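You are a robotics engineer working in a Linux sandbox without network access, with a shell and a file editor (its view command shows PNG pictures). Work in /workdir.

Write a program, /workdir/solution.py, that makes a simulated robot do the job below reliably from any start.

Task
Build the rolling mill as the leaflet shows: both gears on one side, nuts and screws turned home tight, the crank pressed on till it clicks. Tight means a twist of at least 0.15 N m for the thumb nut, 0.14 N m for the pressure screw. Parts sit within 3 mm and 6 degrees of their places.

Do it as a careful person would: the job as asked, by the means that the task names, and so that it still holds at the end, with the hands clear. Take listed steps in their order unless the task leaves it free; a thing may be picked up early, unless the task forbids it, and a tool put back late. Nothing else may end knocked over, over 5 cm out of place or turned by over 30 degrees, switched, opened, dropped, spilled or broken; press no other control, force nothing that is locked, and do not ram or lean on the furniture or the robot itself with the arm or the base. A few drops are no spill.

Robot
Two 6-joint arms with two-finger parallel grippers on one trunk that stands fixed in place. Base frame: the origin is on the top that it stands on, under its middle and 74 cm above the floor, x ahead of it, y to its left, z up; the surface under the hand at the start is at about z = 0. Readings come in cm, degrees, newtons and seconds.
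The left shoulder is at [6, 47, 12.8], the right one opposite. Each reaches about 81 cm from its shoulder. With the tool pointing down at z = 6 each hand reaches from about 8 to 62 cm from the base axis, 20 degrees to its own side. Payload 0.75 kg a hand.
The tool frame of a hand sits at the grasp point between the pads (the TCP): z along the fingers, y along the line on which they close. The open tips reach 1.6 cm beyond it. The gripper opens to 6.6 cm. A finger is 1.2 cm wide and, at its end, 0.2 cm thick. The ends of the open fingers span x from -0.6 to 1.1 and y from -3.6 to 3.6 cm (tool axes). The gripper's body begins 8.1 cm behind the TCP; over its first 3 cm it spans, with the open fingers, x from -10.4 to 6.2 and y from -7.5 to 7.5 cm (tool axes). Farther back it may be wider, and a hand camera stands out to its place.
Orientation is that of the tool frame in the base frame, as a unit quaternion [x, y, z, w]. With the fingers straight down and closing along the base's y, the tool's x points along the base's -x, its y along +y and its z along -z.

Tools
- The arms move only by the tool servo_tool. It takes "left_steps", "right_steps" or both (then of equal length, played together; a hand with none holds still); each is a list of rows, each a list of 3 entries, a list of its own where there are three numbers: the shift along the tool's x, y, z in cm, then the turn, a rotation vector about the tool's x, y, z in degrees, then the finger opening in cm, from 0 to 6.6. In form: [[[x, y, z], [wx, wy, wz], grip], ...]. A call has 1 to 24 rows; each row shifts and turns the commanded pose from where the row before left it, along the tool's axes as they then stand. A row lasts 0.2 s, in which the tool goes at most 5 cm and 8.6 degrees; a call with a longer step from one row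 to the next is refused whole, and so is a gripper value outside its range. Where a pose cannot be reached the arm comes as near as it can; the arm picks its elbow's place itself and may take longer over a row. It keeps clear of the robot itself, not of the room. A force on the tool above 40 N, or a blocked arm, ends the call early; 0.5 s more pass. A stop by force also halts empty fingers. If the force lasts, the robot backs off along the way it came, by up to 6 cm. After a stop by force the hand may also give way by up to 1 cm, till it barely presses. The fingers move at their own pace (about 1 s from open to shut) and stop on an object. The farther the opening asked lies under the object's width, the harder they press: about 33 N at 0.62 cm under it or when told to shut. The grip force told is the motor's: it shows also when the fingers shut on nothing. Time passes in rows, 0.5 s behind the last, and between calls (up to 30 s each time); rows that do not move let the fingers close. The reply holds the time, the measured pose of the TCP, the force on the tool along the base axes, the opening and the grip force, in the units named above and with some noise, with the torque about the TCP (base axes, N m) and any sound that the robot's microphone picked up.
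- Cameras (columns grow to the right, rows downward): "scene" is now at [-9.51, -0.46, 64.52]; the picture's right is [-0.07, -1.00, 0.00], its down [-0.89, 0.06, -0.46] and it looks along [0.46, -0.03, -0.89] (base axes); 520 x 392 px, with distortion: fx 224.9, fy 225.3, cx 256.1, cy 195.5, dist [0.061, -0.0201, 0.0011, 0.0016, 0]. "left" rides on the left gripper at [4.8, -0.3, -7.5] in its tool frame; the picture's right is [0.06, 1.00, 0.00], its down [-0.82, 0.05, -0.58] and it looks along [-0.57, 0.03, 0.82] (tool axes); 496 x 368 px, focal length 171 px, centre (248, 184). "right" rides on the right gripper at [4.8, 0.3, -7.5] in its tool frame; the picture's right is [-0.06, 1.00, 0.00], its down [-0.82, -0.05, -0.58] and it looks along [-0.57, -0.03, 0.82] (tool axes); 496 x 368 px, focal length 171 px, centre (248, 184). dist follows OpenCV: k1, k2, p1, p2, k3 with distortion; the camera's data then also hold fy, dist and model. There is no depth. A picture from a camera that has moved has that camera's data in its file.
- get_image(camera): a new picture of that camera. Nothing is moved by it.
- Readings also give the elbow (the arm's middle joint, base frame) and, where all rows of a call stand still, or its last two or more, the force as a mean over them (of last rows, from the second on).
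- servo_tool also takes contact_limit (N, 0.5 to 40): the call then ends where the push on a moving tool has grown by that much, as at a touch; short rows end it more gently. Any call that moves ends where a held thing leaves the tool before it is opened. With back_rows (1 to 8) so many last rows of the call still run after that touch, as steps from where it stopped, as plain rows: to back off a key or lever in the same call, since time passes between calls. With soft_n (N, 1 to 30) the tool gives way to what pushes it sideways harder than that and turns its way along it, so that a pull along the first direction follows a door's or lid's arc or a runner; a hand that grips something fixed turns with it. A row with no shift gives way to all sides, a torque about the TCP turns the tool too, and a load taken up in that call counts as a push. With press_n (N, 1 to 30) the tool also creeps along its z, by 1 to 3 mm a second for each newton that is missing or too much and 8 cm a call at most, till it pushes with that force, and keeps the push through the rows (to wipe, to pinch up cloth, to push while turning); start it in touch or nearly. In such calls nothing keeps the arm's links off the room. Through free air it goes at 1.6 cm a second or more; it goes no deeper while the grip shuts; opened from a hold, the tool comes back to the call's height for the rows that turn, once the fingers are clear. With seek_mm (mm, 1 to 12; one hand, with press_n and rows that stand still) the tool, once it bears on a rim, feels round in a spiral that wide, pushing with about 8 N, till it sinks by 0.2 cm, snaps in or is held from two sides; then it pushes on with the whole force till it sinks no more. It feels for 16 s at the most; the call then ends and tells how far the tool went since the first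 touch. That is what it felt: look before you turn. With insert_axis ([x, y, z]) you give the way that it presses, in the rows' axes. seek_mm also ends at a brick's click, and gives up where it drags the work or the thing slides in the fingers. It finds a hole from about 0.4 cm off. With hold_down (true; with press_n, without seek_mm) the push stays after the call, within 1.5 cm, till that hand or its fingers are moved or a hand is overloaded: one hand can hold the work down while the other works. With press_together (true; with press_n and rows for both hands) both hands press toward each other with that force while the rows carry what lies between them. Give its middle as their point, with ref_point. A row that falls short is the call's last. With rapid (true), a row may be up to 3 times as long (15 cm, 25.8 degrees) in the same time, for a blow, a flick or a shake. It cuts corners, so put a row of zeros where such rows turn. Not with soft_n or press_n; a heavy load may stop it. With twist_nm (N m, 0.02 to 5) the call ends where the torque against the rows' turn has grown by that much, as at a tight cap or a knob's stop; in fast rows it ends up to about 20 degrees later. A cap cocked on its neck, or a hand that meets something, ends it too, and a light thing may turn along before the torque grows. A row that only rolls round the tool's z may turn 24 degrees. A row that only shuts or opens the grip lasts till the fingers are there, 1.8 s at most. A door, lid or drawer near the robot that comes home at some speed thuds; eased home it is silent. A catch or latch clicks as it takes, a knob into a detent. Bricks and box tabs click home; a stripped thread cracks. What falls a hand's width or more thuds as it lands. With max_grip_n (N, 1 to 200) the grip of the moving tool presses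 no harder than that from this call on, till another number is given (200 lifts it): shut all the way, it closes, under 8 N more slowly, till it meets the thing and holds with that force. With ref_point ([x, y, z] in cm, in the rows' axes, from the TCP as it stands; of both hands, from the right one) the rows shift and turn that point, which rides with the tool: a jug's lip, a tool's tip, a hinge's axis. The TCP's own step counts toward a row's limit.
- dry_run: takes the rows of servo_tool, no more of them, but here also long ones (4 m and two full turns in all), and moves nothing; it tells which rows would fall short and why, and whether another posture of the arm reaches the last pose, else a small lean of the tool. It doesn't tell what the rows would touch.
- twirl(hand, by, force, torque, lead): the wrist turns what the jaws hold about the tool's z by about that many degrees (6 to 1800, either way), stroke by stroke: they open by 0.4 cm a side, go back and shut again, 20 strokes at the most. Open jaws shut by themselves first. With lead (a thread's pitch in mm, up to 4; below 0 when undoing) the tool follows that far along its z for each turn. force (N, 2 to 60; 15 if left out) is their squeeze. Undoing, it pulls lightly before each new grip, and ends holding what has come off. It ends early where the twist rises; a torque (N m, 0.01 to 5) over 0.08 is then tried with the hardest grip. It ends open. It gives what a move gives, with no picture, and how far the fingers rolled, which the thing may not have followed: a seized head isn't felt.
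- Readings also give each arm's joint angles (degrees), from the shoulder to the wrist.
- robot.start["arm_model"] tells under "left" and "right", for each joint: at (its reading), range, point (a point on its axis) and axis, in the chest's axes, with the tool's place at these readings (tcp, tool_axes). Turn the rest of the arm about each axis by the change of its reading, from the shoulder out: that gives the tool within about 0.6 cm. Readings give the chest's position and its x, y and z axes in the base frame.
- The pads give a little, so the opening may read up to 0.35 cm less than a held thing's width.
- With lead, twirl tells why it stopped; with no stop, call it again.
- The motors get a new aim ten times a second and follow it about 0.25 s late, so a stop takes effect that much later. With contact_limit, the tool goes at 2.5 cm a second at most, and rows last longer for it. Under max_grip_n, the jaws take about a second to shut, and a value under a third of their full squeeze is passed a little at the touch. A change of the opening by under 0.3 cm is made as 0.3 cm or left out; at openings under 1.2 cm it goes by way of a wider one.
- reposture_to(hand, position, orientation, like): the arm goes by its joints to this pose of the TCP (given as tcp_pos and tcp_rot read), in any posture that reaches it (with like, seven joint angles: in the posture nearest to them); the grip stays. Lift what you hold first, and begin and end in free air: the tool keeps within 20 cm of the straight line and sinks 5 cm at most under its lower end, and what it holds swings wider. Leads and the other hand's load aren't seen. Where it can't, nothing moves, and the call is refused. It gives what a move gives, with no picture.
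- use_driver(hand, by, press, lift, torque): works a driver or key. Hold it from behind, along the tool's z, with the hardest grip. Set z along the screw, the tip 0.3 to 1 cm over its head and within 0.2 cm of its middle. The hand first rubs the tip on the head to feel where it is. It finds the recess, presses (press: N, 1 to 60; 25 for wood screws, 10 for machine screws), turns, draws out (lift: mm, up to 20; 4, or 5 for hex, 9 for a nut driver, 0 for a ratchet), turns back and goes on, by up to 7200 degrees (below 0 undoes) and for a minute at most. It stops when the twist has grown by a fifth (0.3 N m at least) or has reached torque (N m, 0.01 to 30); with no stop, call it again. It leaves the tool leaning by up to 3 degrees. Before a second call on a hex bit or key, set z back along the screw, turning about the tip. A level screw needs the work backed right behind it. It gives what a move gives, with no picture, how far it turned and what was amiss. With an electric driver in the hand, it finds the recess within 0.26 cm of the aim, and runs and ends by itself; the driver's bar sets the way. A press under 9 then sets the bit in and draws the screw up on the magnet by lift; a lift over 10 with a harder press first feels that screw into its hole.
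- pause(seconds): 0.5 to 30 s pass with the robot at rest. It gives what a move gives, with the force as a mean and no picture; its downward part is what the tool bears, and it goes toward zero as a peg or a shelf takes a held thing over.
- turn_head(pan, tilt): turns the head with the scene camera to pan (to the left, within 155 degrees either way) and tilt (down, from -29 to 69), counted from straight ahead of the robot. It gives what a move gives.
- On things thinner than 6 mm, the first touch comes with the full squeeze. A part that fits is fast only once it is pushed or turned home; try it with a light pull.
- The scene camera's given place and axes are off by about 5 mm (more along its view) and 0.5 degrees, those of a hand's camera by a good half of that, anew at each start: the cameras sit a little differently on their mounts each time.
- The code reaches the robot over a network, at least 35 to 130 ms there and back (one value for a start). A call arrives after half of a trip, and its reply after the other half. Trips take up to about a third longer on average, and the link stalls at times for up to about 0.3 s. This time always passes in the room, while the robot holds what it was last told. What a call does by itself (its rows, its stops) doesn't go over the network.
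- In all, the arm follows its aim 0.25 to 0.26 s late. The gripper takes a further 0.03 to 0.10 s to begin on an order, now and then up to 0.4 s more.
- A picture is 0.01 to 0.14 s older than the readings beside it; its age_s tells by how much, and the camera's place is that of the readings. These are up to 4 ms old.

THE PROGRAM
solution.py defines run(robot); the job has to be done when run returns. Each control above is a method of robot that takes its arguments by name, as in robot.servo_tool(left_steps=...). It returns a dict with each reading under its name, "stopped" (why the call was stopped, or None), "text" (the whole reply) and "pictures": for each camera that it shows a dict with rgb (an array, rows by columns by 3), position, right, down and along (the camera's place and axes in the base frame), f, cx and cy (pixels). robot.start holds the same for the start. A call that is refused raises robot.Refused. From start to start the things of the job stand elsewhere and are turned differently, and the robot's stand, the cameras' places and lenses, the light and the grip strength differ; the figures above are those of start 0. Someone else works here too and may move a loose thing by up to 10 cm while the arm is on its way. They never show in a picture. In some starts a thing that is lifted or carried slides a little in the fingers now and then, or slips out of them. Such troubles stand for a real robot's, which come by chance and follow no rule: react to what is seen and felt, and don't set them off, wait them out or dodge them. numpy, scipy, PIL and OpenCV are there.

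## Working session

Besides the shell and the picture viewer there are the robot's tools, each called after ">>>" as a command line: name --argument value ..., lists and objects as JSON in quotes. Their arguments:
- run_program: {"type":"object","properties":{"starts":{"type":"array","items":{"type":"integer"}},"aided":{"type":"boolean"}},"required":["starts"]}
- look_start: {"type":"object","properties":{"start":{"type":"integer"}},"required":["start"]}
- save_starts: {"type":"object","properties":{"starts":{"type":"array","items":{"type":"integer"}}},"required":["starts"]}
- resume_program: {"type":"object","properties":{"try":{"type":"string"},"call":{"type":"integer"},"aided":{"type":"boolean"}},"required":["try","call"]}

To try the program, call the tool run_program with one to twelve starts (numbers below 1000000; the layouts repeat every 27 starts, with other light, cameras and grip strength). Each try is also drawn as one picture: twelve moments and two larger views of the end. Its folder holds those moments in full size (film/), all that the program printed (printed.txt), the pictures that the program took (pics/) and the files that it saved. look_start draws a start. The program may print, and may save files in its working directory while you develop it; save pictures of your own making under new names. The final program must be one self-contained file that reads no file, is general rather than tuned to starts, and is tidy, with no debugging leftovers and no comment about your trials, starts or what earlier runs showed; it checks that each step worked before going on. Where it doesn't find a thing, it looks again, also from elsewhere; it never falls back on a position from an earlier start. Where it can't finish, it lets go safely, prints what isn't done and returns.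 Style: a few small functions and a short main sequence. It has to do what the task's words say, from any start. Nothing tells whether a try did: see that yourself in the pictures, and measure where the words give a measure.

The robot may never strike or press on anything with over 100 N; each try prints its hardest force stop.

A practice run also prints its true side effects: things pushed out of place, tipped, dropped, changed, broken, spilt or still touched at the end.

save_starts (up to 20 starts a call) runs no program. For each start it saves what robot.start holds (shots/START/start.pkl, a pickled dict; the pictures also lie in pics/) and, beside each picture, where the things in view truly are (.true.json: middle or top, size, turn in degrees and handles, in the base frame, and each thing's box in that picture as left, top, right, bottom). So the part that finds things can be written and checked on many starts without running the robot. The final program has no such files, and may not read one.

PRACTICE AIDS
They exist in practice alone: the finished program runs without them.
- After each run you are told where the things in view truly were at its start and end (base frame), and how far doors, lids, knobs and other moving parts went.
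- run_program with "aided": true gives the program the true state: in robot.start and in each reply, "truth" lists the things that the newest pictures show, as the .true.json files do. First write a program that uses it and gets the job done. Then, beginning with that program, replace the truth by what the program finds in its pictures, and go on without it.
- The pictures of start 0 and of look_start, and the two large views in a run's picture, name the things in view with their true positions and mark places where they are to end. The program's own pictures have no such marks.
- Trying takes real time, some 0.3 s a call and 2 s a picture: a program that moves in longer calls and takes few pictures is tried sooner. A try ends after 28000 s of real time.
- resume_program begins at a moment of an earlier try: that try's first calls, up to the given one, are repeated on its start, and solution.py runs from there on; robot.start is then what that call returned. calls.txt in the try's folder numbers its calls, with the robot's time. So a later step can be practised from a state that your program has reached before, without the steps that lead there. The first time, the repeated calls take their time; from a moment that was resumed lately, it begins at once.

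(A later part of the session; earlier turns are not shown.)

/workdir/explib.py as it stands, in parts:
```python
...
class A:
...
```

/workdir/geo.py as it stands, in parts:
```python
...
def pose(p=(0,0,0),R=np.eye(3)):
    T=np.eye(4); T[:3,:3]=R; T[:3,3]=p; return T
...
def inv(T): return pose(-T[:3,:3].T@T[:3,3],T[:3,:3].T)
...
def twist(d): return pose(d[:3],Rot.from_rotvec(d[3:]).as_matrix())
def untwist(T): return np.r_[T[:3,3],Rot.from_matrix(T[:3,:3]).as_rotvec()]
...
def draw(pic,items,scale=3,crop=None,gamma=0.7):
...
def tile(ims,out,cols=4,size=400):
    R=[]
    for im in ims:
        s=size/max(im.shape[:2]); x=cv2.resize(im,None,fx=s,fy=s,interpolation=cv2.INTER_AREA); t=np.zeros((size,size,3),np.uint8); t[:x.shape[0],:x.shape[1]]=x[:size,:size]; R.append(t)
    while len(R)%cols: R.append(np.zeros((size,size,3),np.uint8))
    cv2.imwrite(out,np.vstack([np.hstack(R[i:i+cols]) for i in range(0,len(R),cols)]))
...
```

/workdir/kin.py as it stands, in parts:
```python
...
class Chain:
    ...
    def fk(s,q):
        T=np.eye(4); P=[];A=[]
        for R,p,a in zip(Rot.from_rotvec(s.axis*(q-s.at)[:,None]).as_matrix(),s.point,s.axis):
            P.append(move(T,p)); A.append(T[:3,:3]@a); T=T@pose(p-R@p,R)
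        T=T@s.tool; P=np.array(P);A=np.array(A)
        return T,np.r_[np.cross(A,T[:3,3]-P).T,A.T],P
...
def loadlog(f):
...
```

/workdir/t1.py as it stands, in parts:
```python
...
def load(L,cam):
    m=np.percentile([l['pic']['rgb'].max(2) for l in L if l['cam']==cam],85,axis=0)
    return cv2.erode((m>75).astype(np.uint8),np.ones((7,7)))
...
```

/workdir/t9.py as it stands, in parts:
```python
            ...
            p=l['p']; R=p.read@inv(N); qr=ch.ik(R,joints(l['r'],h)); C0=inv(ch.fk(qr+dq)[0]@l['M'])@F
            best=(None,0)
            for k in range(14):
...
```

View /workdir/start0/pics/000_scene.png

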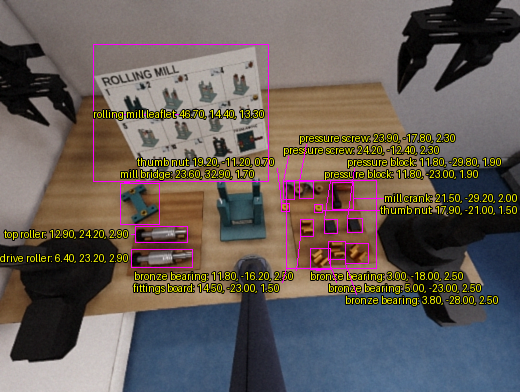

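```bash
cd /workdir && sed -i 's/best=(None,0)/best=(C0,-1,0)/' t9.py && time python3 t9.py; cat mont.py; ls pics runs/005_start27/pics | head -60
```

```text
0 0.77 [ 0.07  0.87 -0.02] [-0.25 -4.86  1.47] [ 76.  15.  71.  -2.  95. -37.] [ 2.36  1.11 -1.32 -4.79 -0.6   0.62]
2 0.77 [-0.07  0.88 -0.26] [-0.11 -4.82  1.01] [ 76.  24.  58.   1. 104.  34.] [ 2.32  1.23 -1.46 -4.7  -0.67  0.69]
4 0.81 [ 0.01  0.74 -0.39] [-0.7  -4.74  0.93] [67. 23. 59.  8. 97. 50.] [ 2.28  0.75 -0.72 -4.74 -1.21  0.57]
6 0.75 [-0.18  0.92 -0.  ] [ 0.55 -4.52  1.25] [ 84.  22.  60.  -6.  95. 101.] [ 2.17  1.19 -1.44 -4.5  -0.66  0.42]
8 0.79 [-0.07  0.87 -0.33] [ 0.04 -4.8   0.75] [ 78.  21.  60.   5. 105.  -4.] [ 2.33  1.21 -1.45 -4.66 -0.74  0.88]
10 0.78 [-0.27  0.95 -0.14] [ 0.12 -4.29 -0.07] [ 81.  41.  25.  -5. 107.   6.] [  2.04   5.67 -10.25  -4.88   3.84  -0.47]
12 0.65 [-0.08  0.98  0.1 ] [-0.45 -4.42  0.92] [75. 26. 53. -6. 97. 97.] [ 2.14  1.84 -2.73 -4.52  0.32  0.25]
14 0.88 [0.34 0.67 0.11] [-1.05 -4.85  1.44] [ 69.  -6.  93.   0.  95. -14.] [ 2.83  0.93 -1.1  -4.9  -0.44  1.15]
16 0.86 [ 0.23  0.55 -0.06] [-0.97 -4.26  3.64] [ 65.  -5. 122.  -1.  62. -27.] [ 2.83  0.56 -0.32 -4.9  -0.96  1.53]
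18 0.88 [0.4  0.35 0.12] [-1.81 -4.43  3.33] [ 55. -22. 134.  -0.  61. -46.] [ 3.43  0.28 -0.23 -5.41 -0.89  2.21]
20 0.87 [ 0.26  0.43 -0.12] [-1.16 -4.62  3.29] [ 62. -10. 123.   4.  61. -33.] [ 2.9   0.42 -0.2  -5.24 -1.27  1.64]
22 0.76 [ 0.28  0.64 -0.05] [-0.1  -4.39  3.51] [ 79. -11. 125.   1.  66.  10.] [ 2.73  0.88 -0.73 -4.78 -0.76  1.14]
24 0.87 [0.43 0.63 0.14] [-0.89 -4.51  3.37] [ 67. -17. 127.  -8.  68. -16.] [ 3.06  0.62 -0.3  -4.94 -0.89  1.6 ]
26 0.86 [ 0.4   0.32 -0.19] [-1.7  -4.49  2.73] [ 54.  -9. 115.   1.  80. -44.] [ 2.94  0.25  0.09 -4.72 -1.44  1.56]
28 0.89 [ 0.44  0.06 -0.1 ] [-2.08 -4.37  3.15] [ 53. -18. 131.   9.  70. -40.] [ 3.3   0.22 -0.4  -5.03 -0.86  2.05]
30 0.83 [0.05 0.74 0.09] [-0.41 -4.85  2.73] [ 76.  -4. 110.  -2.  65.  -6.] [ 2.8   0.84 -0.85 -5.3  -0.51  1.6 ]
32 0.76 [-0.37  0.82  0.19] [-0.43 -4.75  3.3 ] [ 78. -11. 121.  -2.  42.  -3.] [ 2.85  0.98 -1.02 -5.99 -0.31  1.83]
34 0.72 [-1.07  0.83  0.21] [ 0.25 -4.51  3.98] [ 77. -17. 136.  -2.  13.  -2.] [  2.86   0.74  -0.38 -10.37  -1.34   6.14]
36 0.88 [0.19 0.88 0.09] [-0.39 -4.79  0.9 ] [ 77.   1.  79.  -3. 108.  -3.] [ 2.65  1.3  -1.51 -4.73 -0.33  0.94]
0 0.86 [ 0.67  0.   -0.14] [ 1.97 -1.65 -1.03] [75. 10. 78.  0. 92. 33.] [ 0.12  1.38 -1.62 -2.1   1.72 -0.99]
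2 0.85 [ 0.59  0.04 -0.14] [ 1.99 -1.63 -1.  ] [72.  9. 78. -4. 86. 51.] [ 0.2   1.2  -1.35 -2.06  1.46 -1.05]
4 0.81 [ 0.49  0.02 -0.09] [ 1.53 -1.73 -0.36] [ 83.  35.  35.  -6. 116.  21.] [ 0.2   1.81 -2.79 -2.28  2.19 -1.21]
6 0.76 [ 0.57  0.02 -0.05] [ 1.56 -1.9  -0.56] [ 84.  28.  49.  -8. 104.  27.] [ 0.16  1.34 -1.89 -2.21  1.78 -1.15]
8 0.78 [ 0.63  0.06 -0.24] [ 1.63 -1.78 -0.97] [78. 22. 61.  4. 99. 15.] [ 0.12  1.19 -1.44 -2.12  1.54 -1.05]
10 0.86 [ 0.6   0.09 -0.33] [ 1.81 -1.54 -1.24] [71. 15. 72.  9. 96. 38.] [ 0.17  1.25 -1.34 -2.09  1.45 -0.98]
12 0.76 [ 0.46  0.08 -0.24] [ 1.84 -1.85 -0.75] [ 71.  31.  46.   6. 100. -42.] [ 0.39  1.51 -2.28 -2.33  1.99 -0.76]
14 0.9 [0.62 0.08 0.06] [ 2.44 -1.41 -1.11] [ 66.  -3.  90.  -0.  94. -24.] [ 0.33  1.44 -1.72 -2.3   1.92 -0.96]
16 0.9 [ 0.61  0.27 -0.06] [ 2.28 -1.44 -1.93] [ 63. -14. 121.  -4.  65. -43.] [ 0.1   0.91 -0.73 -2.23  1.09 -1.27]
18 0.88 [ 0.55  0.35 -0.14] [ 2.09 -1.11 -1.94] [ 57.  -8. 116.   2.  79. -46.] [ 0.3   0.86 -0.53 -2.32  0.82 -0.91]
20 0.8 [ 0.46  0.31 -0.13] [ 2.17 -0.94 -1.98] [ 55.   0. 116.  -2.  63. -53.] [ 0.25  0.86 -0.7  -2.21  1.07 -0.8 ]
22 0.83 [ 0.52  0.34 -0.46] [ 1.39 -1.63 -2.37] [ 71.  -6. 123.  12.  60. -12.] [ 0.06  0.75 -0.1  -2.17  0.35 -1.3 ]
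24 0.86 [ 0.67  0.19 -0.18] [ 1.61 -1.78 -1.93] [ 75.  -9. 124.  -8.  66.  -2.] [ 0.13  0.76 -0.18 -2.38  0.38 -0.84]
26 0.82 [ 0.67  0.31 -0.36] [ 1.27 -1.89 -2.  ] [ 74.  -7. 118.  -2.  69.  -6.] [ 0.06  0.46  0.31 -2.34 -0.12 -1.09]
28 0.85 [ 0.59  0.38 -0.36] [ 1.58 -1.52 -2.14] [ 66. -11. 121.   9.  73. -19.] [ 0.09  0.72 -0.15 -2.24  0.45 -1.24]
30 0.81 [ 0.57  0.19 -0.05] [ 2.27 -1.53 -1.75] [ 70.  -4. 110.  -3.  63. -18.] [ 0.07  0.97 -1.12 -2.01  1.71 -1.29]
32 0.82 [ 0.23  0.19 -0.29] [ 2.45 -1.42 -2.15] [ 66. -15. 129.  14.  37. -33.] [ 0.15  0.94 -1.07 -2.36  1.92 -0.72]
34 0.68 [-0.21 -0.13 -0.21] [ 2.31 -1.21 -2.43] [ 64. -25. 145.  51.  17. -67.] [ 0.33  0.82 -1.37 -6.04  2.    3.35]
36 0.89 [0.6  0.1  0.06] [ 2.38 -1.48 -0.99] [ 66.  -5.  87.  -0.  97. -24.] [ 0.37  1.33 -1.59 -2.35  1.8  -0.97]
import sys, cv2, numpy as np
def mont(files, out, cols=2, scale=1.0, crop=None):
    ims=[]
    for f in files:
        im=cv2.imread(f) if isinstance(f,str) else f
        if crop: im=im[crop[1]:crop[3],crop[0]:crop[2]]
        im=cv2.resize(im,None,fx=scale,fy=scale,interpolation=cv2.INTER_CUBIC)
        if isinstance(f,str): cv2.putText(im,f[-28:],(3,12),0,0.4,(0,255,255),1)
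        ims.append(im)
    H=max(i.shape[0] for i in ims); W=max(i.shape[1] for i in ims)
    rows=(len(ims)+cols-1)//cols
    M=np.zeros((rows*H,cols*W,3),np.uint8)
    for k,i in enumerate(ims):
        M[(k//cols)*H:(k//cols)*H+i.shape[0],(k%cols)*W:(k%cols)*W+i.shape[1]]=i
    cv2.imwrite(out,M)
if __name__=='__main__':
    mont(sys.argv[4:],sys.argv[1],int(sys.argv[2]),float(sys.argv[3]))
pics:

runs/005_start27/pics:
000_left.json
000_left.png
000_right.json
000_right.png
000_scene.json
000_scene.png
004_right.json
004_right.png
006_right.json
006_right.png
008_right.json
008_right.png
010_right.json
010_right.png
013_right.json
013_right.png
015_right.json
015_right.png
017_right.json
017_right.png
020_right.json
020_right.png
022_right.json
022_right.png
024_right.json
024_right.png
026_right.json
026_right.png
029_right.json
029_right.png
031_right.json
031_right.png
033_right.json
033_right.png
035_right.json
035_right.png
038_right.json
038_right.png
040_right.json
040_right.png
042_right.json
042_right.png
045_right.json
045_right.png
047_right.json
047_right.png
049_right.json
049_right.png
052_right.json
052_right.png
054_right.json
054_right.png
059_left.json
059_left.png
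061_left.json
061_left.png
064_left.json
real	0m33.361s
user	0m33.020s
sys	0m0.479s
```

```bash
cd /workdir && cat > t10.py <<'E'
from kin import *; import pickle,sys
from scipy.optimize import least_squares
np.set_printoptions(suppress=True,linewidth=200,precision=2)
out=pickle.load(open('v/cal.pkl','rb'))
def grav(ch,q):
    T,J,P=ch.fk(q); A=J[3:].T
    # point masses: upper arm, forearm, hand
    pts=[((P[1]+P[2])/2,1.0,2),((P[2]+P[4])/2,.9,4),((P[4]+T[:3,3])/2*0+P[4]+(T[:3,3]-P[4])*.4,.9,6)]
    tau=np.zeros(6)
    for c,m,n in pts:
        for j in range(n): tau[j]+=A[j]@np.cross(c-P[j],[0,0,-m*.0981])
    return tau
def model(ch,q,x,use):
    dq=x['off'].copy()
    if 'sag' in use: dq[[1,2,3,4]]+=x['sag']*grav(ch,q)[[1,2,3,4]]
    if 'gain' in use: dq+=x['gain']*(q-np.radians([70,0,100,0,80,0]))
    T=ch.fk(q+dq)[0]
    if 'base' in use: T=pose(x['base'])@T
    if 'brot' in use: T=pose(ch.point[0])@twist(np.r_[0,0,0,x['brot'],0])@pose(-ch.point[0])@T
    if 'mount' in use: T=T@twist(x['mount'])
    return T
dims=dict(off=6,sag=4,gain=6,base=3,brot=2,mount=6)
for key,(ch,D) in out.items():
    D=[d for d in D if d[2]>.6]; print(key,len(D))
    for use in (['off'],['off','base'],['off','sag'],['off','mount'],['off','base','mount'],['off','sag','mount'],['off','gain','mount'],['off','base','sag','mount'],['off','base','sag','mount','brot'],['off','base','sag','mount','gain']):
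        def un(v):
            x={};i=0
            for k in use: x[k]=v[i:i+dims[k]]; i+=dims[k]
            return x
        def res(v):
            x=un(v); r=[]
            for q,T,_,M,R in D:
                F=pose([17.5,2,9]); e=untwist(inv(F)@model(ch,q,x,use)@inv(T)@F); r.append(np.r_[e[:3],e[3:]*10])
            return np.r_[np.ravel(r),v*0.05]
        n=sum(dims[k] for k in use); s=least_squares(res,np.zeros(n),loss='soft_l1',f_scale=.05); r=s.fun[:-n].reshape(-1,6); x=un(s.x)
        print(' ',use,'rms mm/deg',np.r_[r[:,:3].std(0)*10,np.degrees(r[:,3:].std(0)/10)],{k:(np.degrees(v) if k in('off','sag','brot','gain') else v if k=='base' else np.r_[v[:3],np.degrees(v[3:])]) for k,v in x.items()})
E
time python3 t10.py
```

```text
('007_start2', 'right') 37
  ['off'] rms mm/deg [0.72 0.72 0.93 0.27 0.21 0.14] {'off': array([ 2.25,  0.54, -0.23, -4.7 , -1.49,  0.23])}
  ['off', 'base'] rms mm/deg [0.53 0.56 0.62 0.27 0.21 0.13] {'off': array([ 1.58,  0.46,  0.22, -4.63, -1.57,  0.08]), 'base': array([-0.45,  0.36,  0.23])}
  ['off', 'sag'] rms mm/deg [0.52 0.71 0.53 0.28 0.2  0.13] {'off': array([ 2.17,  0.82,  0.33, -4.58, -1.55,  0.13]), 'sag': array([-0.04, -0.15,  0.13, -0.19])}
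  ['off', 'mount'] rms mm/deg [0.55 0.79 0.57 0.29 0.25 0.19] {'off': array([ 2.01,  0.46, -0.06, -4.43, -1.67,  0.02]), 'mount': array([-0.1 ,  0.16, -0.08,  0.36,  0.42,  0.14])}
  ['off', 'base', 'mount'] rms mm/deg [0.37 0.59 0.54 0.27 0.15 0.16] {'off': array([ 1.53,  0.47,  0.16, -4.56, -1.72, -0.02]), 'base': array([-0.48,  0.3 ,  0.25]), 'mount': array([ 0.  ,  0.02,  0.03,  0.18,  0.25, -0.  ])}
  ['off', 'sag', 'mount'] rms mm/deg [0.55 0.77 0.53 0.3  0.2  0.19] {'off': array([ 2.02,  0.8 ,  0.45, -4.42, -1.58,  0.03]), 'sag': array([-0.03, -0.17,  0.18, -0.24]), 'mount': array([-0.07,  0.16, -0.13,  0.41,  0.24,  0.15])}
  ['off', 'gain', 'mount'] rms mm/deg [0.49 0.62 0.43 0.31 0.21 0.19] {'off': array([ 2.05,  0.69, -0.46, -4.38, -1.27,  0.06]), 'gain': array([-0.19,  0.43,  0.48, -0.29,  0.3 , -0.04]), 'mount': array([-0.08,  0.13, -0.06,  0.44,  0.25,  0.16])}
  ['off', 'base', 'sag', 'mount'] rms mm/deg [0.33 0.61 0.5  0.28 0.14 0.16] {'off': array([ 1.52,  0.68,  0.55, -4.54, -1.71, -0.02]), 'base': array([-0.49,  0.25,  0.29]), 'sag': array([-0.01, -0.13,  0.12,  0.06]), 'mount': array([ 0.  ,  0.03,  0.04,  0.21,  0.21, -0.01])}
  ['off', 'base', 'sag', 'mount', 'brot'] rms mm/deg [0.25 0.59 0.51 0.26 0.11 0.15] {'off': array([ 1.45,  0.03,  0.99, -4.43, -1.65, -0.05]), 'base': array([-0.48,  0.29,  0.27]), 'sag': array([-0.  , -0.21,  0.01,  0.06]), 'mount': array([ 0.  , -0.01,  0.02,  0.03,  0.14, -0.05]), 'brot': array([-0.55, -0.2 ])}
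  ['off', 'base', 'sag', 'mount', 'gain'] rms mm/deg [0.28 0.53 0.41 0.28 0.13 0.16] {'off': array([ 1.48,  0.81, -0.18, -4.53, -1.42, -0.05]), 'base': array([-0.49,  0.33,  0.14]), 'sag': array([-0.08,  0.04, -0.6 ,  0.29]), 'mount': array([-0.02,  0.02,  0.04,  0.22,  0.22, -0.03]), 'gain': array([ 0.23,  0.93,  0.33, -0.43,  0.27, -0.02])}
('007_start2', 'left') 37
  ['off'] rms mm/deg [0.38 0.65 1.   0.25 0.14 0.08] {'off': array([ 0.27,  0.7 , -0.5 , -2.27,  0.91, -0.81])}
  ['off', 'base'] rms mm/deg [0.29 0.49 0.59 0.26 0.12 0.08] {'off': array([ 0.64,  0.28,  0.22, -2.2 ,  0.81, -0.56]), 'base': array([ 0.39, -0.25,  0.13])}
  ['off', 'sag'] rms mm/deg [0.43 0.58 0.49 0.28 0.14 0.09] {'off': array([ 0.21,  1.09,  0.21, -2.19,  0.95, -0.89]), 'sag': array([-0.06, -0.21, -0.29,  0.46])}
  ['off', 'mount'] rms mm/deg [0.4  0.65 0.75 0.27 0.15 0.1 ] {'off': array([ 0.32,  0.53, -0.24, -2.37,  0.68, -0.37]), 'mount': array([-0.08,  0.04, -0.06,  0.27,  0.25,  0.39])}
  ['off', 'base', 'mount'] rms mm/deg [0.28 0.44 0.58 0.26 0.1  0.08] {'off': array([ 0.65,  0.25,  0.18, -2.18,  0.82, -0.28]), 'base': array([ 0.47, -0.21,  0.08]), 'mount': array([-0.02, -0.07, -0.01,  0.01,  0.08,  0.27])}
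  ['off', 'sag', 'mount'] rms mm/deg [0.37 0.55 0.49 0.28 0.15 0.09] {'off': array([ 0.26,  1.2 ,  0.21, -2.28,  0.91, -0.42]), 'sag': array([-0.05, -0.21, -0.69,  0.14]), 'mount': array([-0.01,  0.02, -0.13,  0.11,  0.04,  0.43])}
  ['off', 'gain', 'mount'] rms mm/deg [0.37 0.39 0.48 0.28 0.13 0.09] {'off': array([ 0.25,  0.84, -0.67, -2.2 ,  1.06, -0.43]), 'gain': array([-0.03,  0.08,  0.32,  0.12,  0.05, -0.03]), 'mount': array([-0.02,  0.04, -0.04,  0.05,  0.11,  0.44])}
  ['off', 'base', 'sag', 'mount'] rms mm/deg [0.3  0.41 0.49 0.28 0.1  0.08] {'off': array([ 0.64,  0.21,  1.03, -2.16,  0.88, -0.28]), 'base': array([ 0.47, -0.23,  0.01]), 'sag': array([ 0.  , -0.23, -0.08,  0.17]), 'mount': array([-0.01, -0.07, -0.06, -0.02,  0.06,  0.27])}
  ['off', 'base', 'sag', 'mount', 'brot'] rms mm/deg [0.25 0.39 0.47 0.27 0.12 0.09] {'off': array([ 0.58,  0.08,  1.09, -2.12,  0.91, -0.32]), 'base': array([ 0.45, -0.24,  0.01]), 'sag': array([ 0.  , -0.25, -0.14,  0.15]), 'mount': array([-0.  , -0.05, -0.08,  0.08,  0.01,  0.31]), 'brot': array([ 0.2 , -0.13])}
  ['off', 'base', 'sag', 'mount', 'gain'] rms mm/deg [0.26 0.31 0.47 0.27 0.1  0.09] {'off': array([ 0.61,  0.06, -0.  , -2.08,  1.03, -0.3 ]), 'base': array([ 0.43, -0.11,  0.04]), 'sag': array([ 0.07, -0.05, -0.09,  0.06]), 'mount': array([-0.04, -0.06,  0.01, -0.1 ,  0.12,  0.3 ]), 'gain': array([ 0.03, -0.17,  0.27, -0.04,  0.02, -0.  ])}
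('007_start5', 'right') 6
  ['off'] rms mm/deg [0.27 0.7  0.26 0.32 0.08 0.11] {'off': array([ 1.11,  0.55, -0.66, -2.88, -0.52,  2.47])}
  ['off', 'base'] rms mm/deg [0.25 0.68 0.26 0.32 0.08 0.11] {'off': array([ 1.07,  0.56, -0.55, -2.9 , -0.55,  2.43]), 'base': array([-0.03,  0.05,  0.07])}
  ['off', 'sag'] rms mm/deg [0.18 0.7  0.28 0.3  0.08 0.11] {'off': array([ 1.1 ,  0.82,  0.16, -2.88, -0.52,  2.45]), 'sag': array([-0.03, -0.21, -0.4 , -0.53])}
  ['off', 'mount'] rms mm/deg [0.17 0.14 0.29 0.13 0.1  0.1 ] {'off': array([ 1.19,  0.61, -0.53, -3.17, -0.59,  1.22]), 'mount': array([-0.  ,  0.02, -0.12, -0.33,  0.19,  1.23])}
  ['off', 'base', 'mount'] rms mm/deg [0.07 0.09 0.26 0.12 0.1  0.1 ] {'off': array([ 0.93,  0.7 , -0.56, -3.23, -0.62,  1.11]), 'base': array([-0.25,  0.06,  0.16]), 'mount': array([ 0.01,  0.  , -0.03, -0.39,  0.21,  1.11])}
  ['off', 'sag', 'mount'] rms mm/deg [0.19 0.11 0.26 0.12 0.09 0.09] {'off': array([ 1.21,  0.33, -1.33, -3.2 , -0.49,  1.23]), 'sag': array([ 0.04,  0.18,  0.13, -0.39]), 'mount': array([-0.02,  0.02, -0.09, -0.36,  0.23,  1.24])}
  ['off', 'gain', 'mount'] rms mm/deg [0.14 0.12 0.25 0.12 0.09 0.09] {'off': array([ 1.24,  0.53, -0.56, -3.19, -0.41,  1.23]), 'gain': array([-0.24,  0.31,  0.27, -0.18,  0.07,  0.03]), 'mount': array([-0.02,  0.01, -0.06, -0.35,  0.21,  1.23])}
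  ['off', 'base', 'sag', 'mount'] rms mm/deg [0.09 0.05 0.2  0.13 0.05 0.1 ] {'off': array([ 0.97, -0.15, -1.11, -3.25, -0.24,  1.12]), 'base': array([-0.2 ,  0.23,  0.12]), 'sag': array([0.06, 0.14, 0.93, 0.49]), 'mount': array([-0.01,  0.01,  0.25, -0.42,  0.25,  1.13])}
  ['off', 'base', 'sag', 'mount', 'brot'] rms mm/deg [0.09 0.07 0.14 0.1  0.07 0.1 ] {'off': array([ 0.98, -1.38, -0.89, -3.4 , -0.27,  1.11]), 'base': array([-0.29,  0.15, -0.04]), 'sag': array([0.06, 0.09, 0.33, 0.12]), 'mount': array([-0.  ,  0.01,  0.07, -0.4 ,  0.24,  1.11]), 'brot': array([-1.17,  0.48])}
  ['off', 'base', 'sag', 'mount', 'gain'] rms mm/deg [0.05 0.05 0.14 0.13 0.06 0.08] {'off': array([ 1.02,  0.71, -4.15, -3.25, -0.5 ,  1.14]), 'base': array([-0.17,  0.2 ,  0.18]), 'sag': array([-0.12,  0.98, -0.66,  1.33]), 'mount': array([-0.02, -0.01,  0.31, -0.43,  0.23,  1.14]), 'gain': array([ 0.11,  1.54,  0.52, -0.9 ,  1.03,  0.03])}
('007_start5', 'left') 37
  ['off'] rms mm/deg [0.77 0.66 1.02 0.23 0.3  0.27] {'off': array([ 0.85, -0.04,  0.25,  0.08, -1.37, -3.66])}
  ['off', 'base'] rms mm/deg [0.55 0.56 0.66 0.21 0.3  0.26] {'off': array([ 0.19,  0.86, -0.44, -0.04, -1.4 , -4.08]), 'base': array([-0.64,  0.18,  0.3 ])}
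  ['off', 'sag'] rms mm/deg [0.73 0.72 0.62 0.3  0.28 0.28] {'off': array([ 0.88, -0.41,  1.58,  0.06, -1.34, -3.6 ]), 'sag': array([ 0.06, -0.34,  1.02, -0.01])}
  ['off', 'mount'] rms mm/deg [0.46 0.63 1.12 0.25 0.21 0.25] {'off': array([ 0.65,  0.22, -0.03,  0.2 , -1.33, -1.94]), 'mount': array([ 0.07, -0.19, -0.08, -0.29,  0.27,  1.88])}
  ['off', 'base', 'mount'] rms mm/deg [0.37 0.58 0.47 0.2  0.13 0.25] {'off': array([ 0.1 ,  0.73, -0.6 , -0.05, -1.53, -2.09]), 'base': array([-0.72,  0.26,  0.17]), 'mount': array([-0.  , -0.03,  0.02,  0.07,  0.49,  2.08])}
  ['off', 'sag', 'mount'] rms mm/deg [0.56 0.61 0.53 0.31 0.14 0.24] {'off': array([ 0.68, -0.67,  1.14,  0.13, -1.48, -1.88]), 'sag': array([ 0.09, -0.23,  0.59,  0.25]), 'mount': array([-0.02, -0.17,  0.01, -0.14,  0.56,  1.86])}
  ['off', 'gain', 'mount'] rms mm/deg [0.5  0.55 0.55 0.31 0.13 0.25] {'off': array([ 0.65, -0.29,  0.24,  0.19, -1.39, -1.9 ]), 'gain': array([ 0.34,  0.77,  0.14, -0.15, -0.06,  0.05]), 'mount': array([-0.05, -0.15,  0.06, -0.21,  0.59,  1.89])}
  ['off', 'base', 'sag', 'mount'] rms mm/deg [0.4  0.53 0.45 0.2  0.12 0.24] {'off': array([ 0.09,  0.63,  0.08, -0.03, -1.51, -2.1 ]), 'base': array([-0.71,  0.24,  0.14]), 'sag': array([ 0.01, -0.18, -0.15,  0.34]), 'mount': array([ 0.  , -0.03,  0.01,  0.05,  0.5 ,  2.09])}
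  ['off', 'base', 'sag', 'mount', 'brot'] rms mm/deg [0.36 0.52 0.46 0.21 0.11 0.25] {'off': array([ 0.07, -0.21,  0.15,  0.01, -1.42, -2.11]), 'base': array([-0.73,  0.27,  0.13]), 'sag': array([ 0.01, -0.19, -0.31,  0.22]), 'mount': array([ 0.01, -0.02, -0.03,  0.05,  0.37,  2.1 ]), 'brot': array([0.9 , 0.22])}
  ['off', 'base', 'sag', 'mount', 'gain'] rms mm/deg [0.32 0.39 0.4  0.17 0.11 0.24] {'off': array([ 0.08, -1.45, -0.57,  0.06, -1.13, -2.11]), 'base': array([-0.76,  0.44,  0.02]), 'sag': array([ 0.46, -0.17, -0.37,  0.26]), 'mount': array([-0.05, -0.01,  0.05, -0.03,  0.62,  2.12]), 'gain': array([-0.1 , -2.42,  0.54, -0.18,  0.2 , -0.09])}
real	1m57.221s
user	1m56.993s
sys	0m0.060s
```

```bash
cd /workdir
cat > t11.py <<'E'
from kin import *
st,L=loadlog('runs/005_start27/log.pkl')
for i,l in enumerate(L):
    if l['cam']!='scene': print(i,l['cam'],l['r'][l['cam']+'_tcp_pos'],[t['name'][:10] if isinstance(t,dict) and 'name' in t else t for t in (l['truth'] or [])][:2])
print(L[0]['truth'])
tile([draw(L[i]['p'],[],2) for i in (1,3,5,7,9,10)],'v/a.png',3,660)
E
python3 t11.py | cut -c1-3000
```

```text
0 right [14.18, -22.01, 16.31] ['bronze bea', 'bronze bea']
1 right [13.16, -16.39, 8.09] ['bronze bea', 'bronze bea']
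2 right [13.16, -22.94, 6.95] ['bronze bea', 'bronze bea']
3 right [8.38, -22.93, 8.11] ['bronze bea', 'bronze bea']
4 right [21.83, -29.3, 7.07] ['bronze bea', 'bronze bea']
5 right [24.87, -16.28, 8.06] ['bronze bea', 'bronze bea']
6 right [20.18, -20.91, 5.95] ['bronze bea', 'bronze bea']
7 right [20.05, -28.82, 9.11] ['bronze bea', 'bronze bea']
8 right [19.97, -26.78, 7.1] ['bronze bea', 'bronze bea']
9 right [12.15, -15.52, 6.77] ['bronze bea', 'bronze bea']
10 right [12.2, -22.02, 6.69] ['bronze bea', 'bronze bea']
11 right [17.51, -14.22, 25.68] ['bronze bea', 'bronze bea']
12 right [17.09, -7.99, 14.23] ['bronze bea', 'bronze bea']
13 right [17.27, -6.99, 10.3] ['bronze bea', 'bronze bea']
14 right [17.65, -7.31, 19.61] ['bronze bea', 'bronze bea']
15 right [17.36, -4.36, 23.69] ['bronze bea', 'bronze bea']
16 right [17.46, 2.92, 21.71] ['bronze bea', 'bronze bea']
17 right [17.42, 2.38, 20.74] ['bronze bea', 'bronze bea']
18 right [18.92, 2.11, 21.45] ['bronze bea', 'bronze bea']
19 right [19.19, -2.03, 20.11] ['bronze bea', 'bronze bea']
20 right [12.23, 1.85, 21.65] ['bronze bea', 'bronze bea']
21 right [21.88, 1.87, 21.82] ['bronze bea', 'bronze bea']
22 right [23.67, 1.89, 23.35] ['bronze bea', 'bronze bea']
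23 left [19.68, 24.93, 18.35] ['bronze bea', 'bronze bea']
24 left [23.98, 32.6, 8.27] ['bronze bea', 'bronze bea']
25 left [24.01, 32.85, 8.04] ['bronze bea', 'bronze bea']
26 left [13.7, 24.19, 8.12] ['bronze bea', 'bronze bea']
27 left [7.79, 23.09, 8.12] ['bronze bea', 'bronze bea']
28 left [7.84, 17.28, 8.15] ['bronze bea', 'bronze bea']
29 left [8.06, 28.58, 8.05] ['bronze bea', 'bronze bea']
30 left [8.21, 28.97, 7.45] ['bronze bea', 'bronze bea']
31 left [20.05, 27.9, 23.96] ['bronze bea', 'bronze bea']
32 left [21.84, 14.07, 12.96] ['bronze bea', 'bronze bea']
33 left [21.86, 13.99, 18.46] ['bronze bea', 'bronze bea']
34 left [24.61, 5.31, 19.93] ['bronze bea', 'bronze bea']
[{'name': 'bronze bearing', 'centre': [3.0, -18.0, 2.5], 'size': [2.7, 3.8, 3.4], 'yaw': 123.0, 'tilt': 0, 'foot_top_z': [0.8, 4.2]}, {'name': 'bronze bearing', 'centre': [5.0, -23.0, 2.5], 'size': [2.7, 3.8, 3.4], 'yaw': -90.0, 'tilt': 0, 'foot_top_z': [0.8, 4.2]}, {'name': 'bronze bearing', 'centre': [3.8, -28.0, 2.5], 'size': [2.7, 3.8, 3.4], 'yaw': 127.0, 'tilt': 0, 'foot_top_z': [0.8, 4.2]}, {'name': 'bronze bearing', 'centre': [11.8, -16.2, 2.5], 'size': [2.7, 3.8, 3.4], 'yaw': -90.0, 'tilt': 0, 'foot_top_z': [0.8, 4.2]}, {'name': 'pressure block', 'centre': [11.8, -23.0, 1.9], 'size': [2.7, 3.8, 2.2], 'yaw': -90.0, 'tilt': 0, 'foot_top_z': [0.8, 3.0]}, {'name': 'pressure block', 'centre': [11.8, -29.8, 1.9], 'size': [2.7, 3.8, 2.2], 'yaw': -90.0, 'tilt': 0, 'foot_top_z': [0.8, 3.0]}, {'name': 'drive roller', 'centre': [6.4, 23.2, 2.9], 'size': [3.4, 3.4, 14.9], 'yaw': -76.0, 'tilt': 90, 'foot_top_z': [1.2, 4.6]}, {'name': 'top roller', 'centre': [12.9, 24.2, 2.9], 'size': [3.4, 3.4, 13.0], 'yaw': -77.0, 'tilt': 90, 'foot_top_z': [1.2, 4.6]}, {'name': 'mill bridge', 'centre': [23.6, 32.9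, 1.7], 'size': [11.0, 7.2, 1.8], 'yaw': -148.0, 'tilt': 0, 'foot_top_z': [0.8, 2.6]}, {'name': 'thumb nut', 'centre': [19.2, -11.2, 0.7], 'size': [2.2, 2.2, 1.4], 'yaw': 139.0, 'tilt': 0, 'foot_top_z': [0.0, 1.4]}, {'name': 'pressure screw', 'centre': [24.2, -12.4, 2.3], 'size': [3.0, 3.0, 6.0], 'yaw': 168.0, 'tilt': 90, 'foot_top_z': [0.8, 3.8]}, {'name': 'thumb nut', 'centre': [17.9, -21.0, 1.5], 'size': [2.2, 2.2, 1.4], 'yaw': 90.0, 'tilt': 0, 'foot_top_z': [0.8, 2.2]}, {'name': 'pressure screw', 'centre': [23.9, -17.8, 2.3], 'size': [3.0, 3.0, 6.0], 'yaw': 145.0, 'tilt': 90, 'foot_top_z': [0.8, 3.8]}, {'name': 'mill crank', 'centre': [21.5, -29.2, 2.0], 'size': [8.4, 2.4, 7.3], 'yaw': 0.0, 'tilt': 90, 'foot_top_z': [0.8, 3.2]}, {'name': 'fittings board', 'centre': [14.5, -23.0, 1.5], 'size': [21.0, 26.0, 3.0], 'yaw': -90.0, 'tilt': 0, 'foot_top_z': [0.0, 3.0]}, {'name': 'mill frame', 'centre': [17.5, 2.0, 8.9], 'size': [13.2, 15.0, 17.8], 'yaw': -90.0, 'tilt': 0, 'foot_top_z': [0.0, 17.8]}]
```

View /workdir/v/a.png

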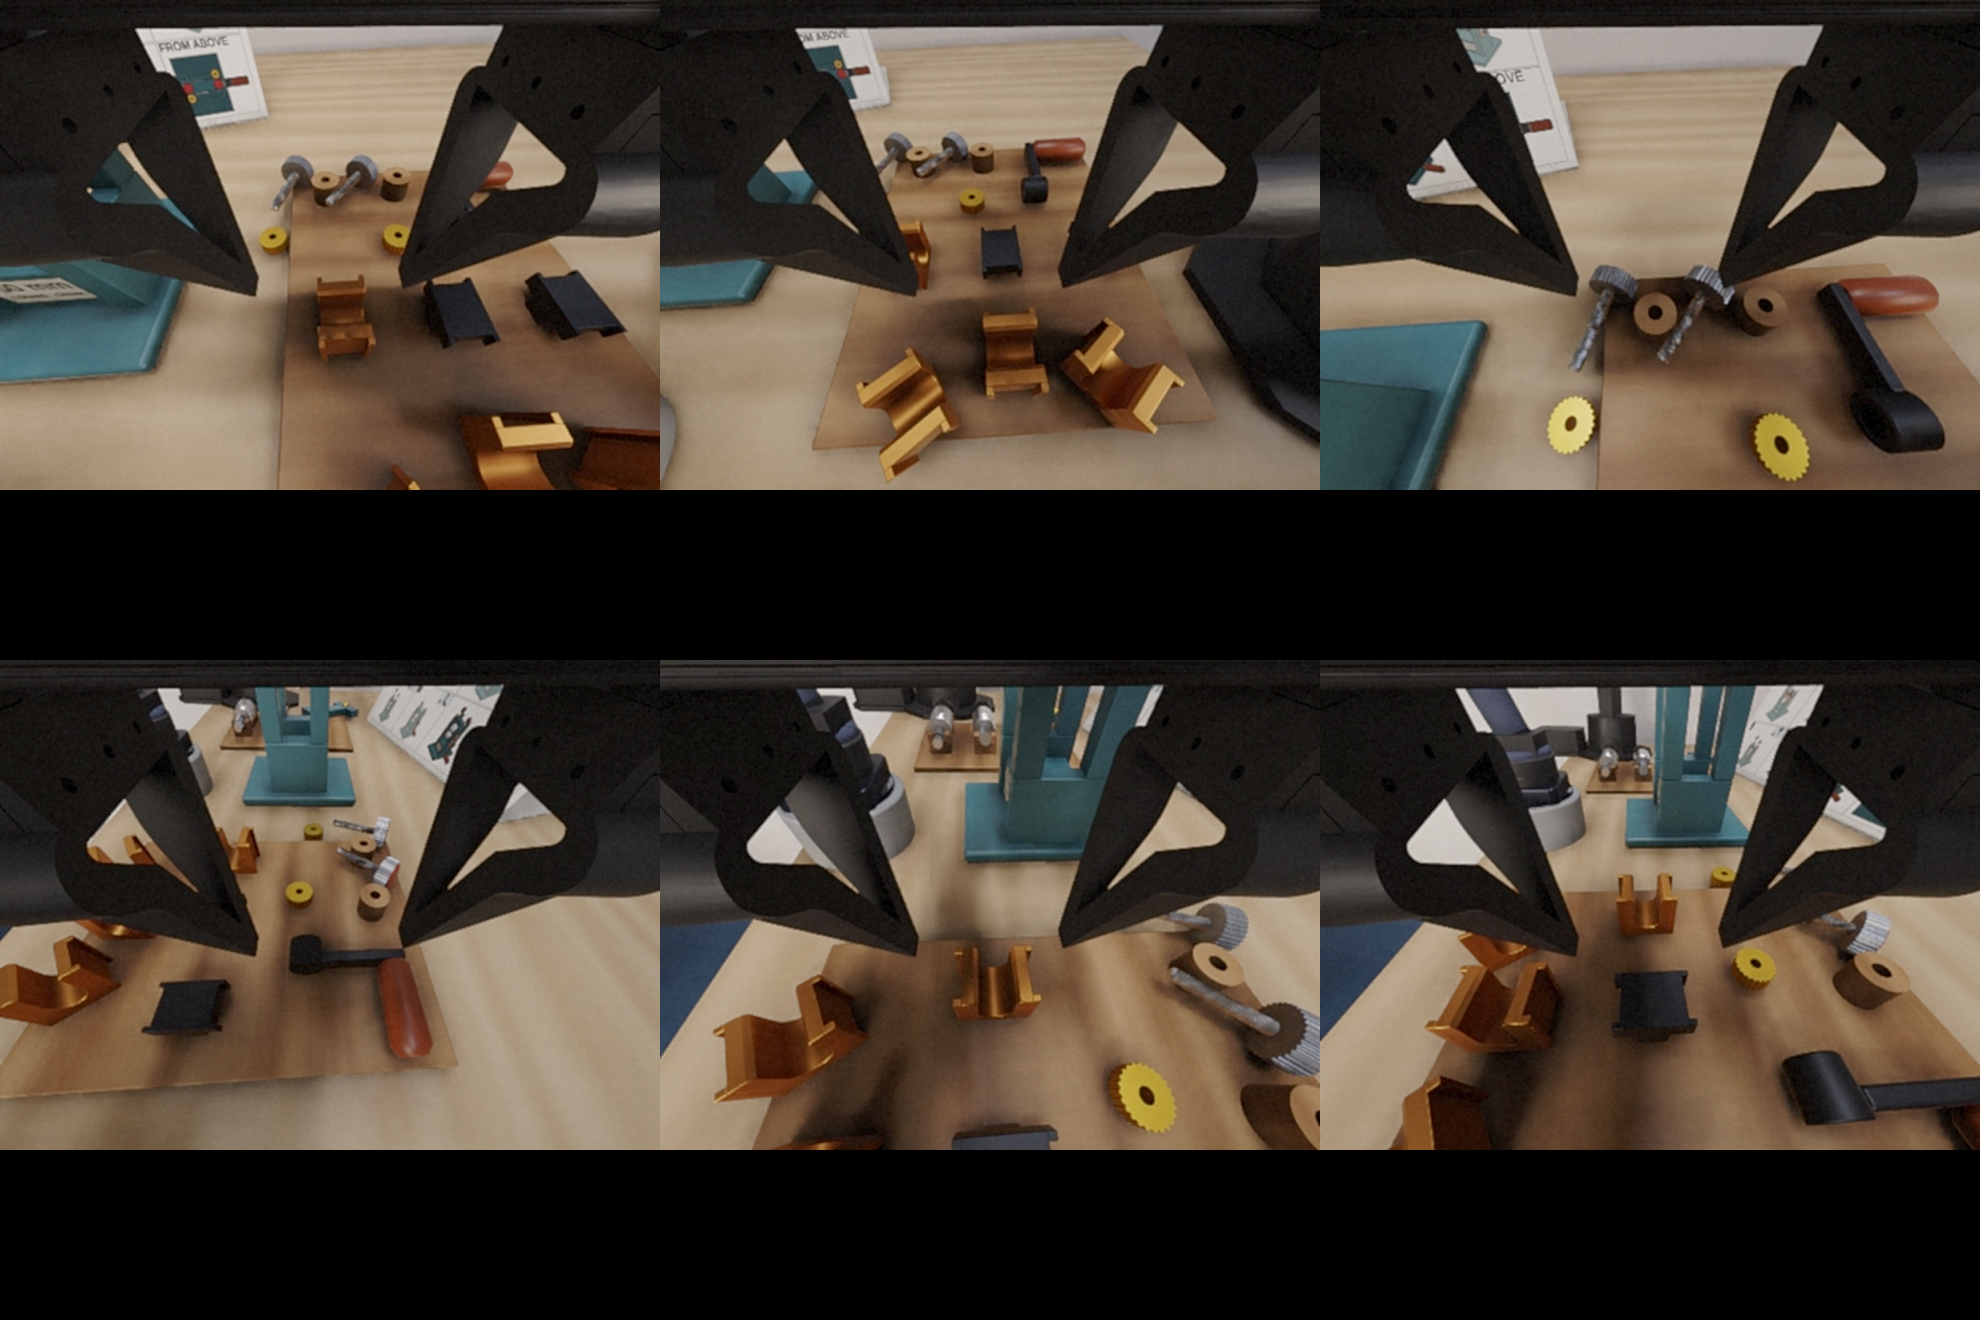

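```bash
cd /workdir && cat > t11.py <<'E'
from kin import *
st,L=loadlog('runs/005_start27/log.pkl')
def crop(i,x,y,r,g=.7):
    # x,y in the rotated picture
    u,v=496-x,368-y; return draw(L[i]['p'],[],6,[max(u-r,0),max(v-r,0),u+r,v+r],g)
k=496/660
tile([crop(9,335*k,325*k,45),crop(9,125*k,370*k,65),crop(3,350*k,350*k,45),crop(3,240*k,410*k,55),crop(10,335*k,345*k,45,.4),crop(1,460*k,310*k,40,.4),crop(1,575*k,305*k,45,.4),crop(7,185*k,345*k,40,.4),crop(5,570*k,390*k,60,.4),crop(10,540*k,430*k,60,.4),crop(9,580*k,350*k,60),crop(5,320*k,315*k,70)],'v/a.png',4,420)
E
python3 t11.py
```

```text
(no output)
```

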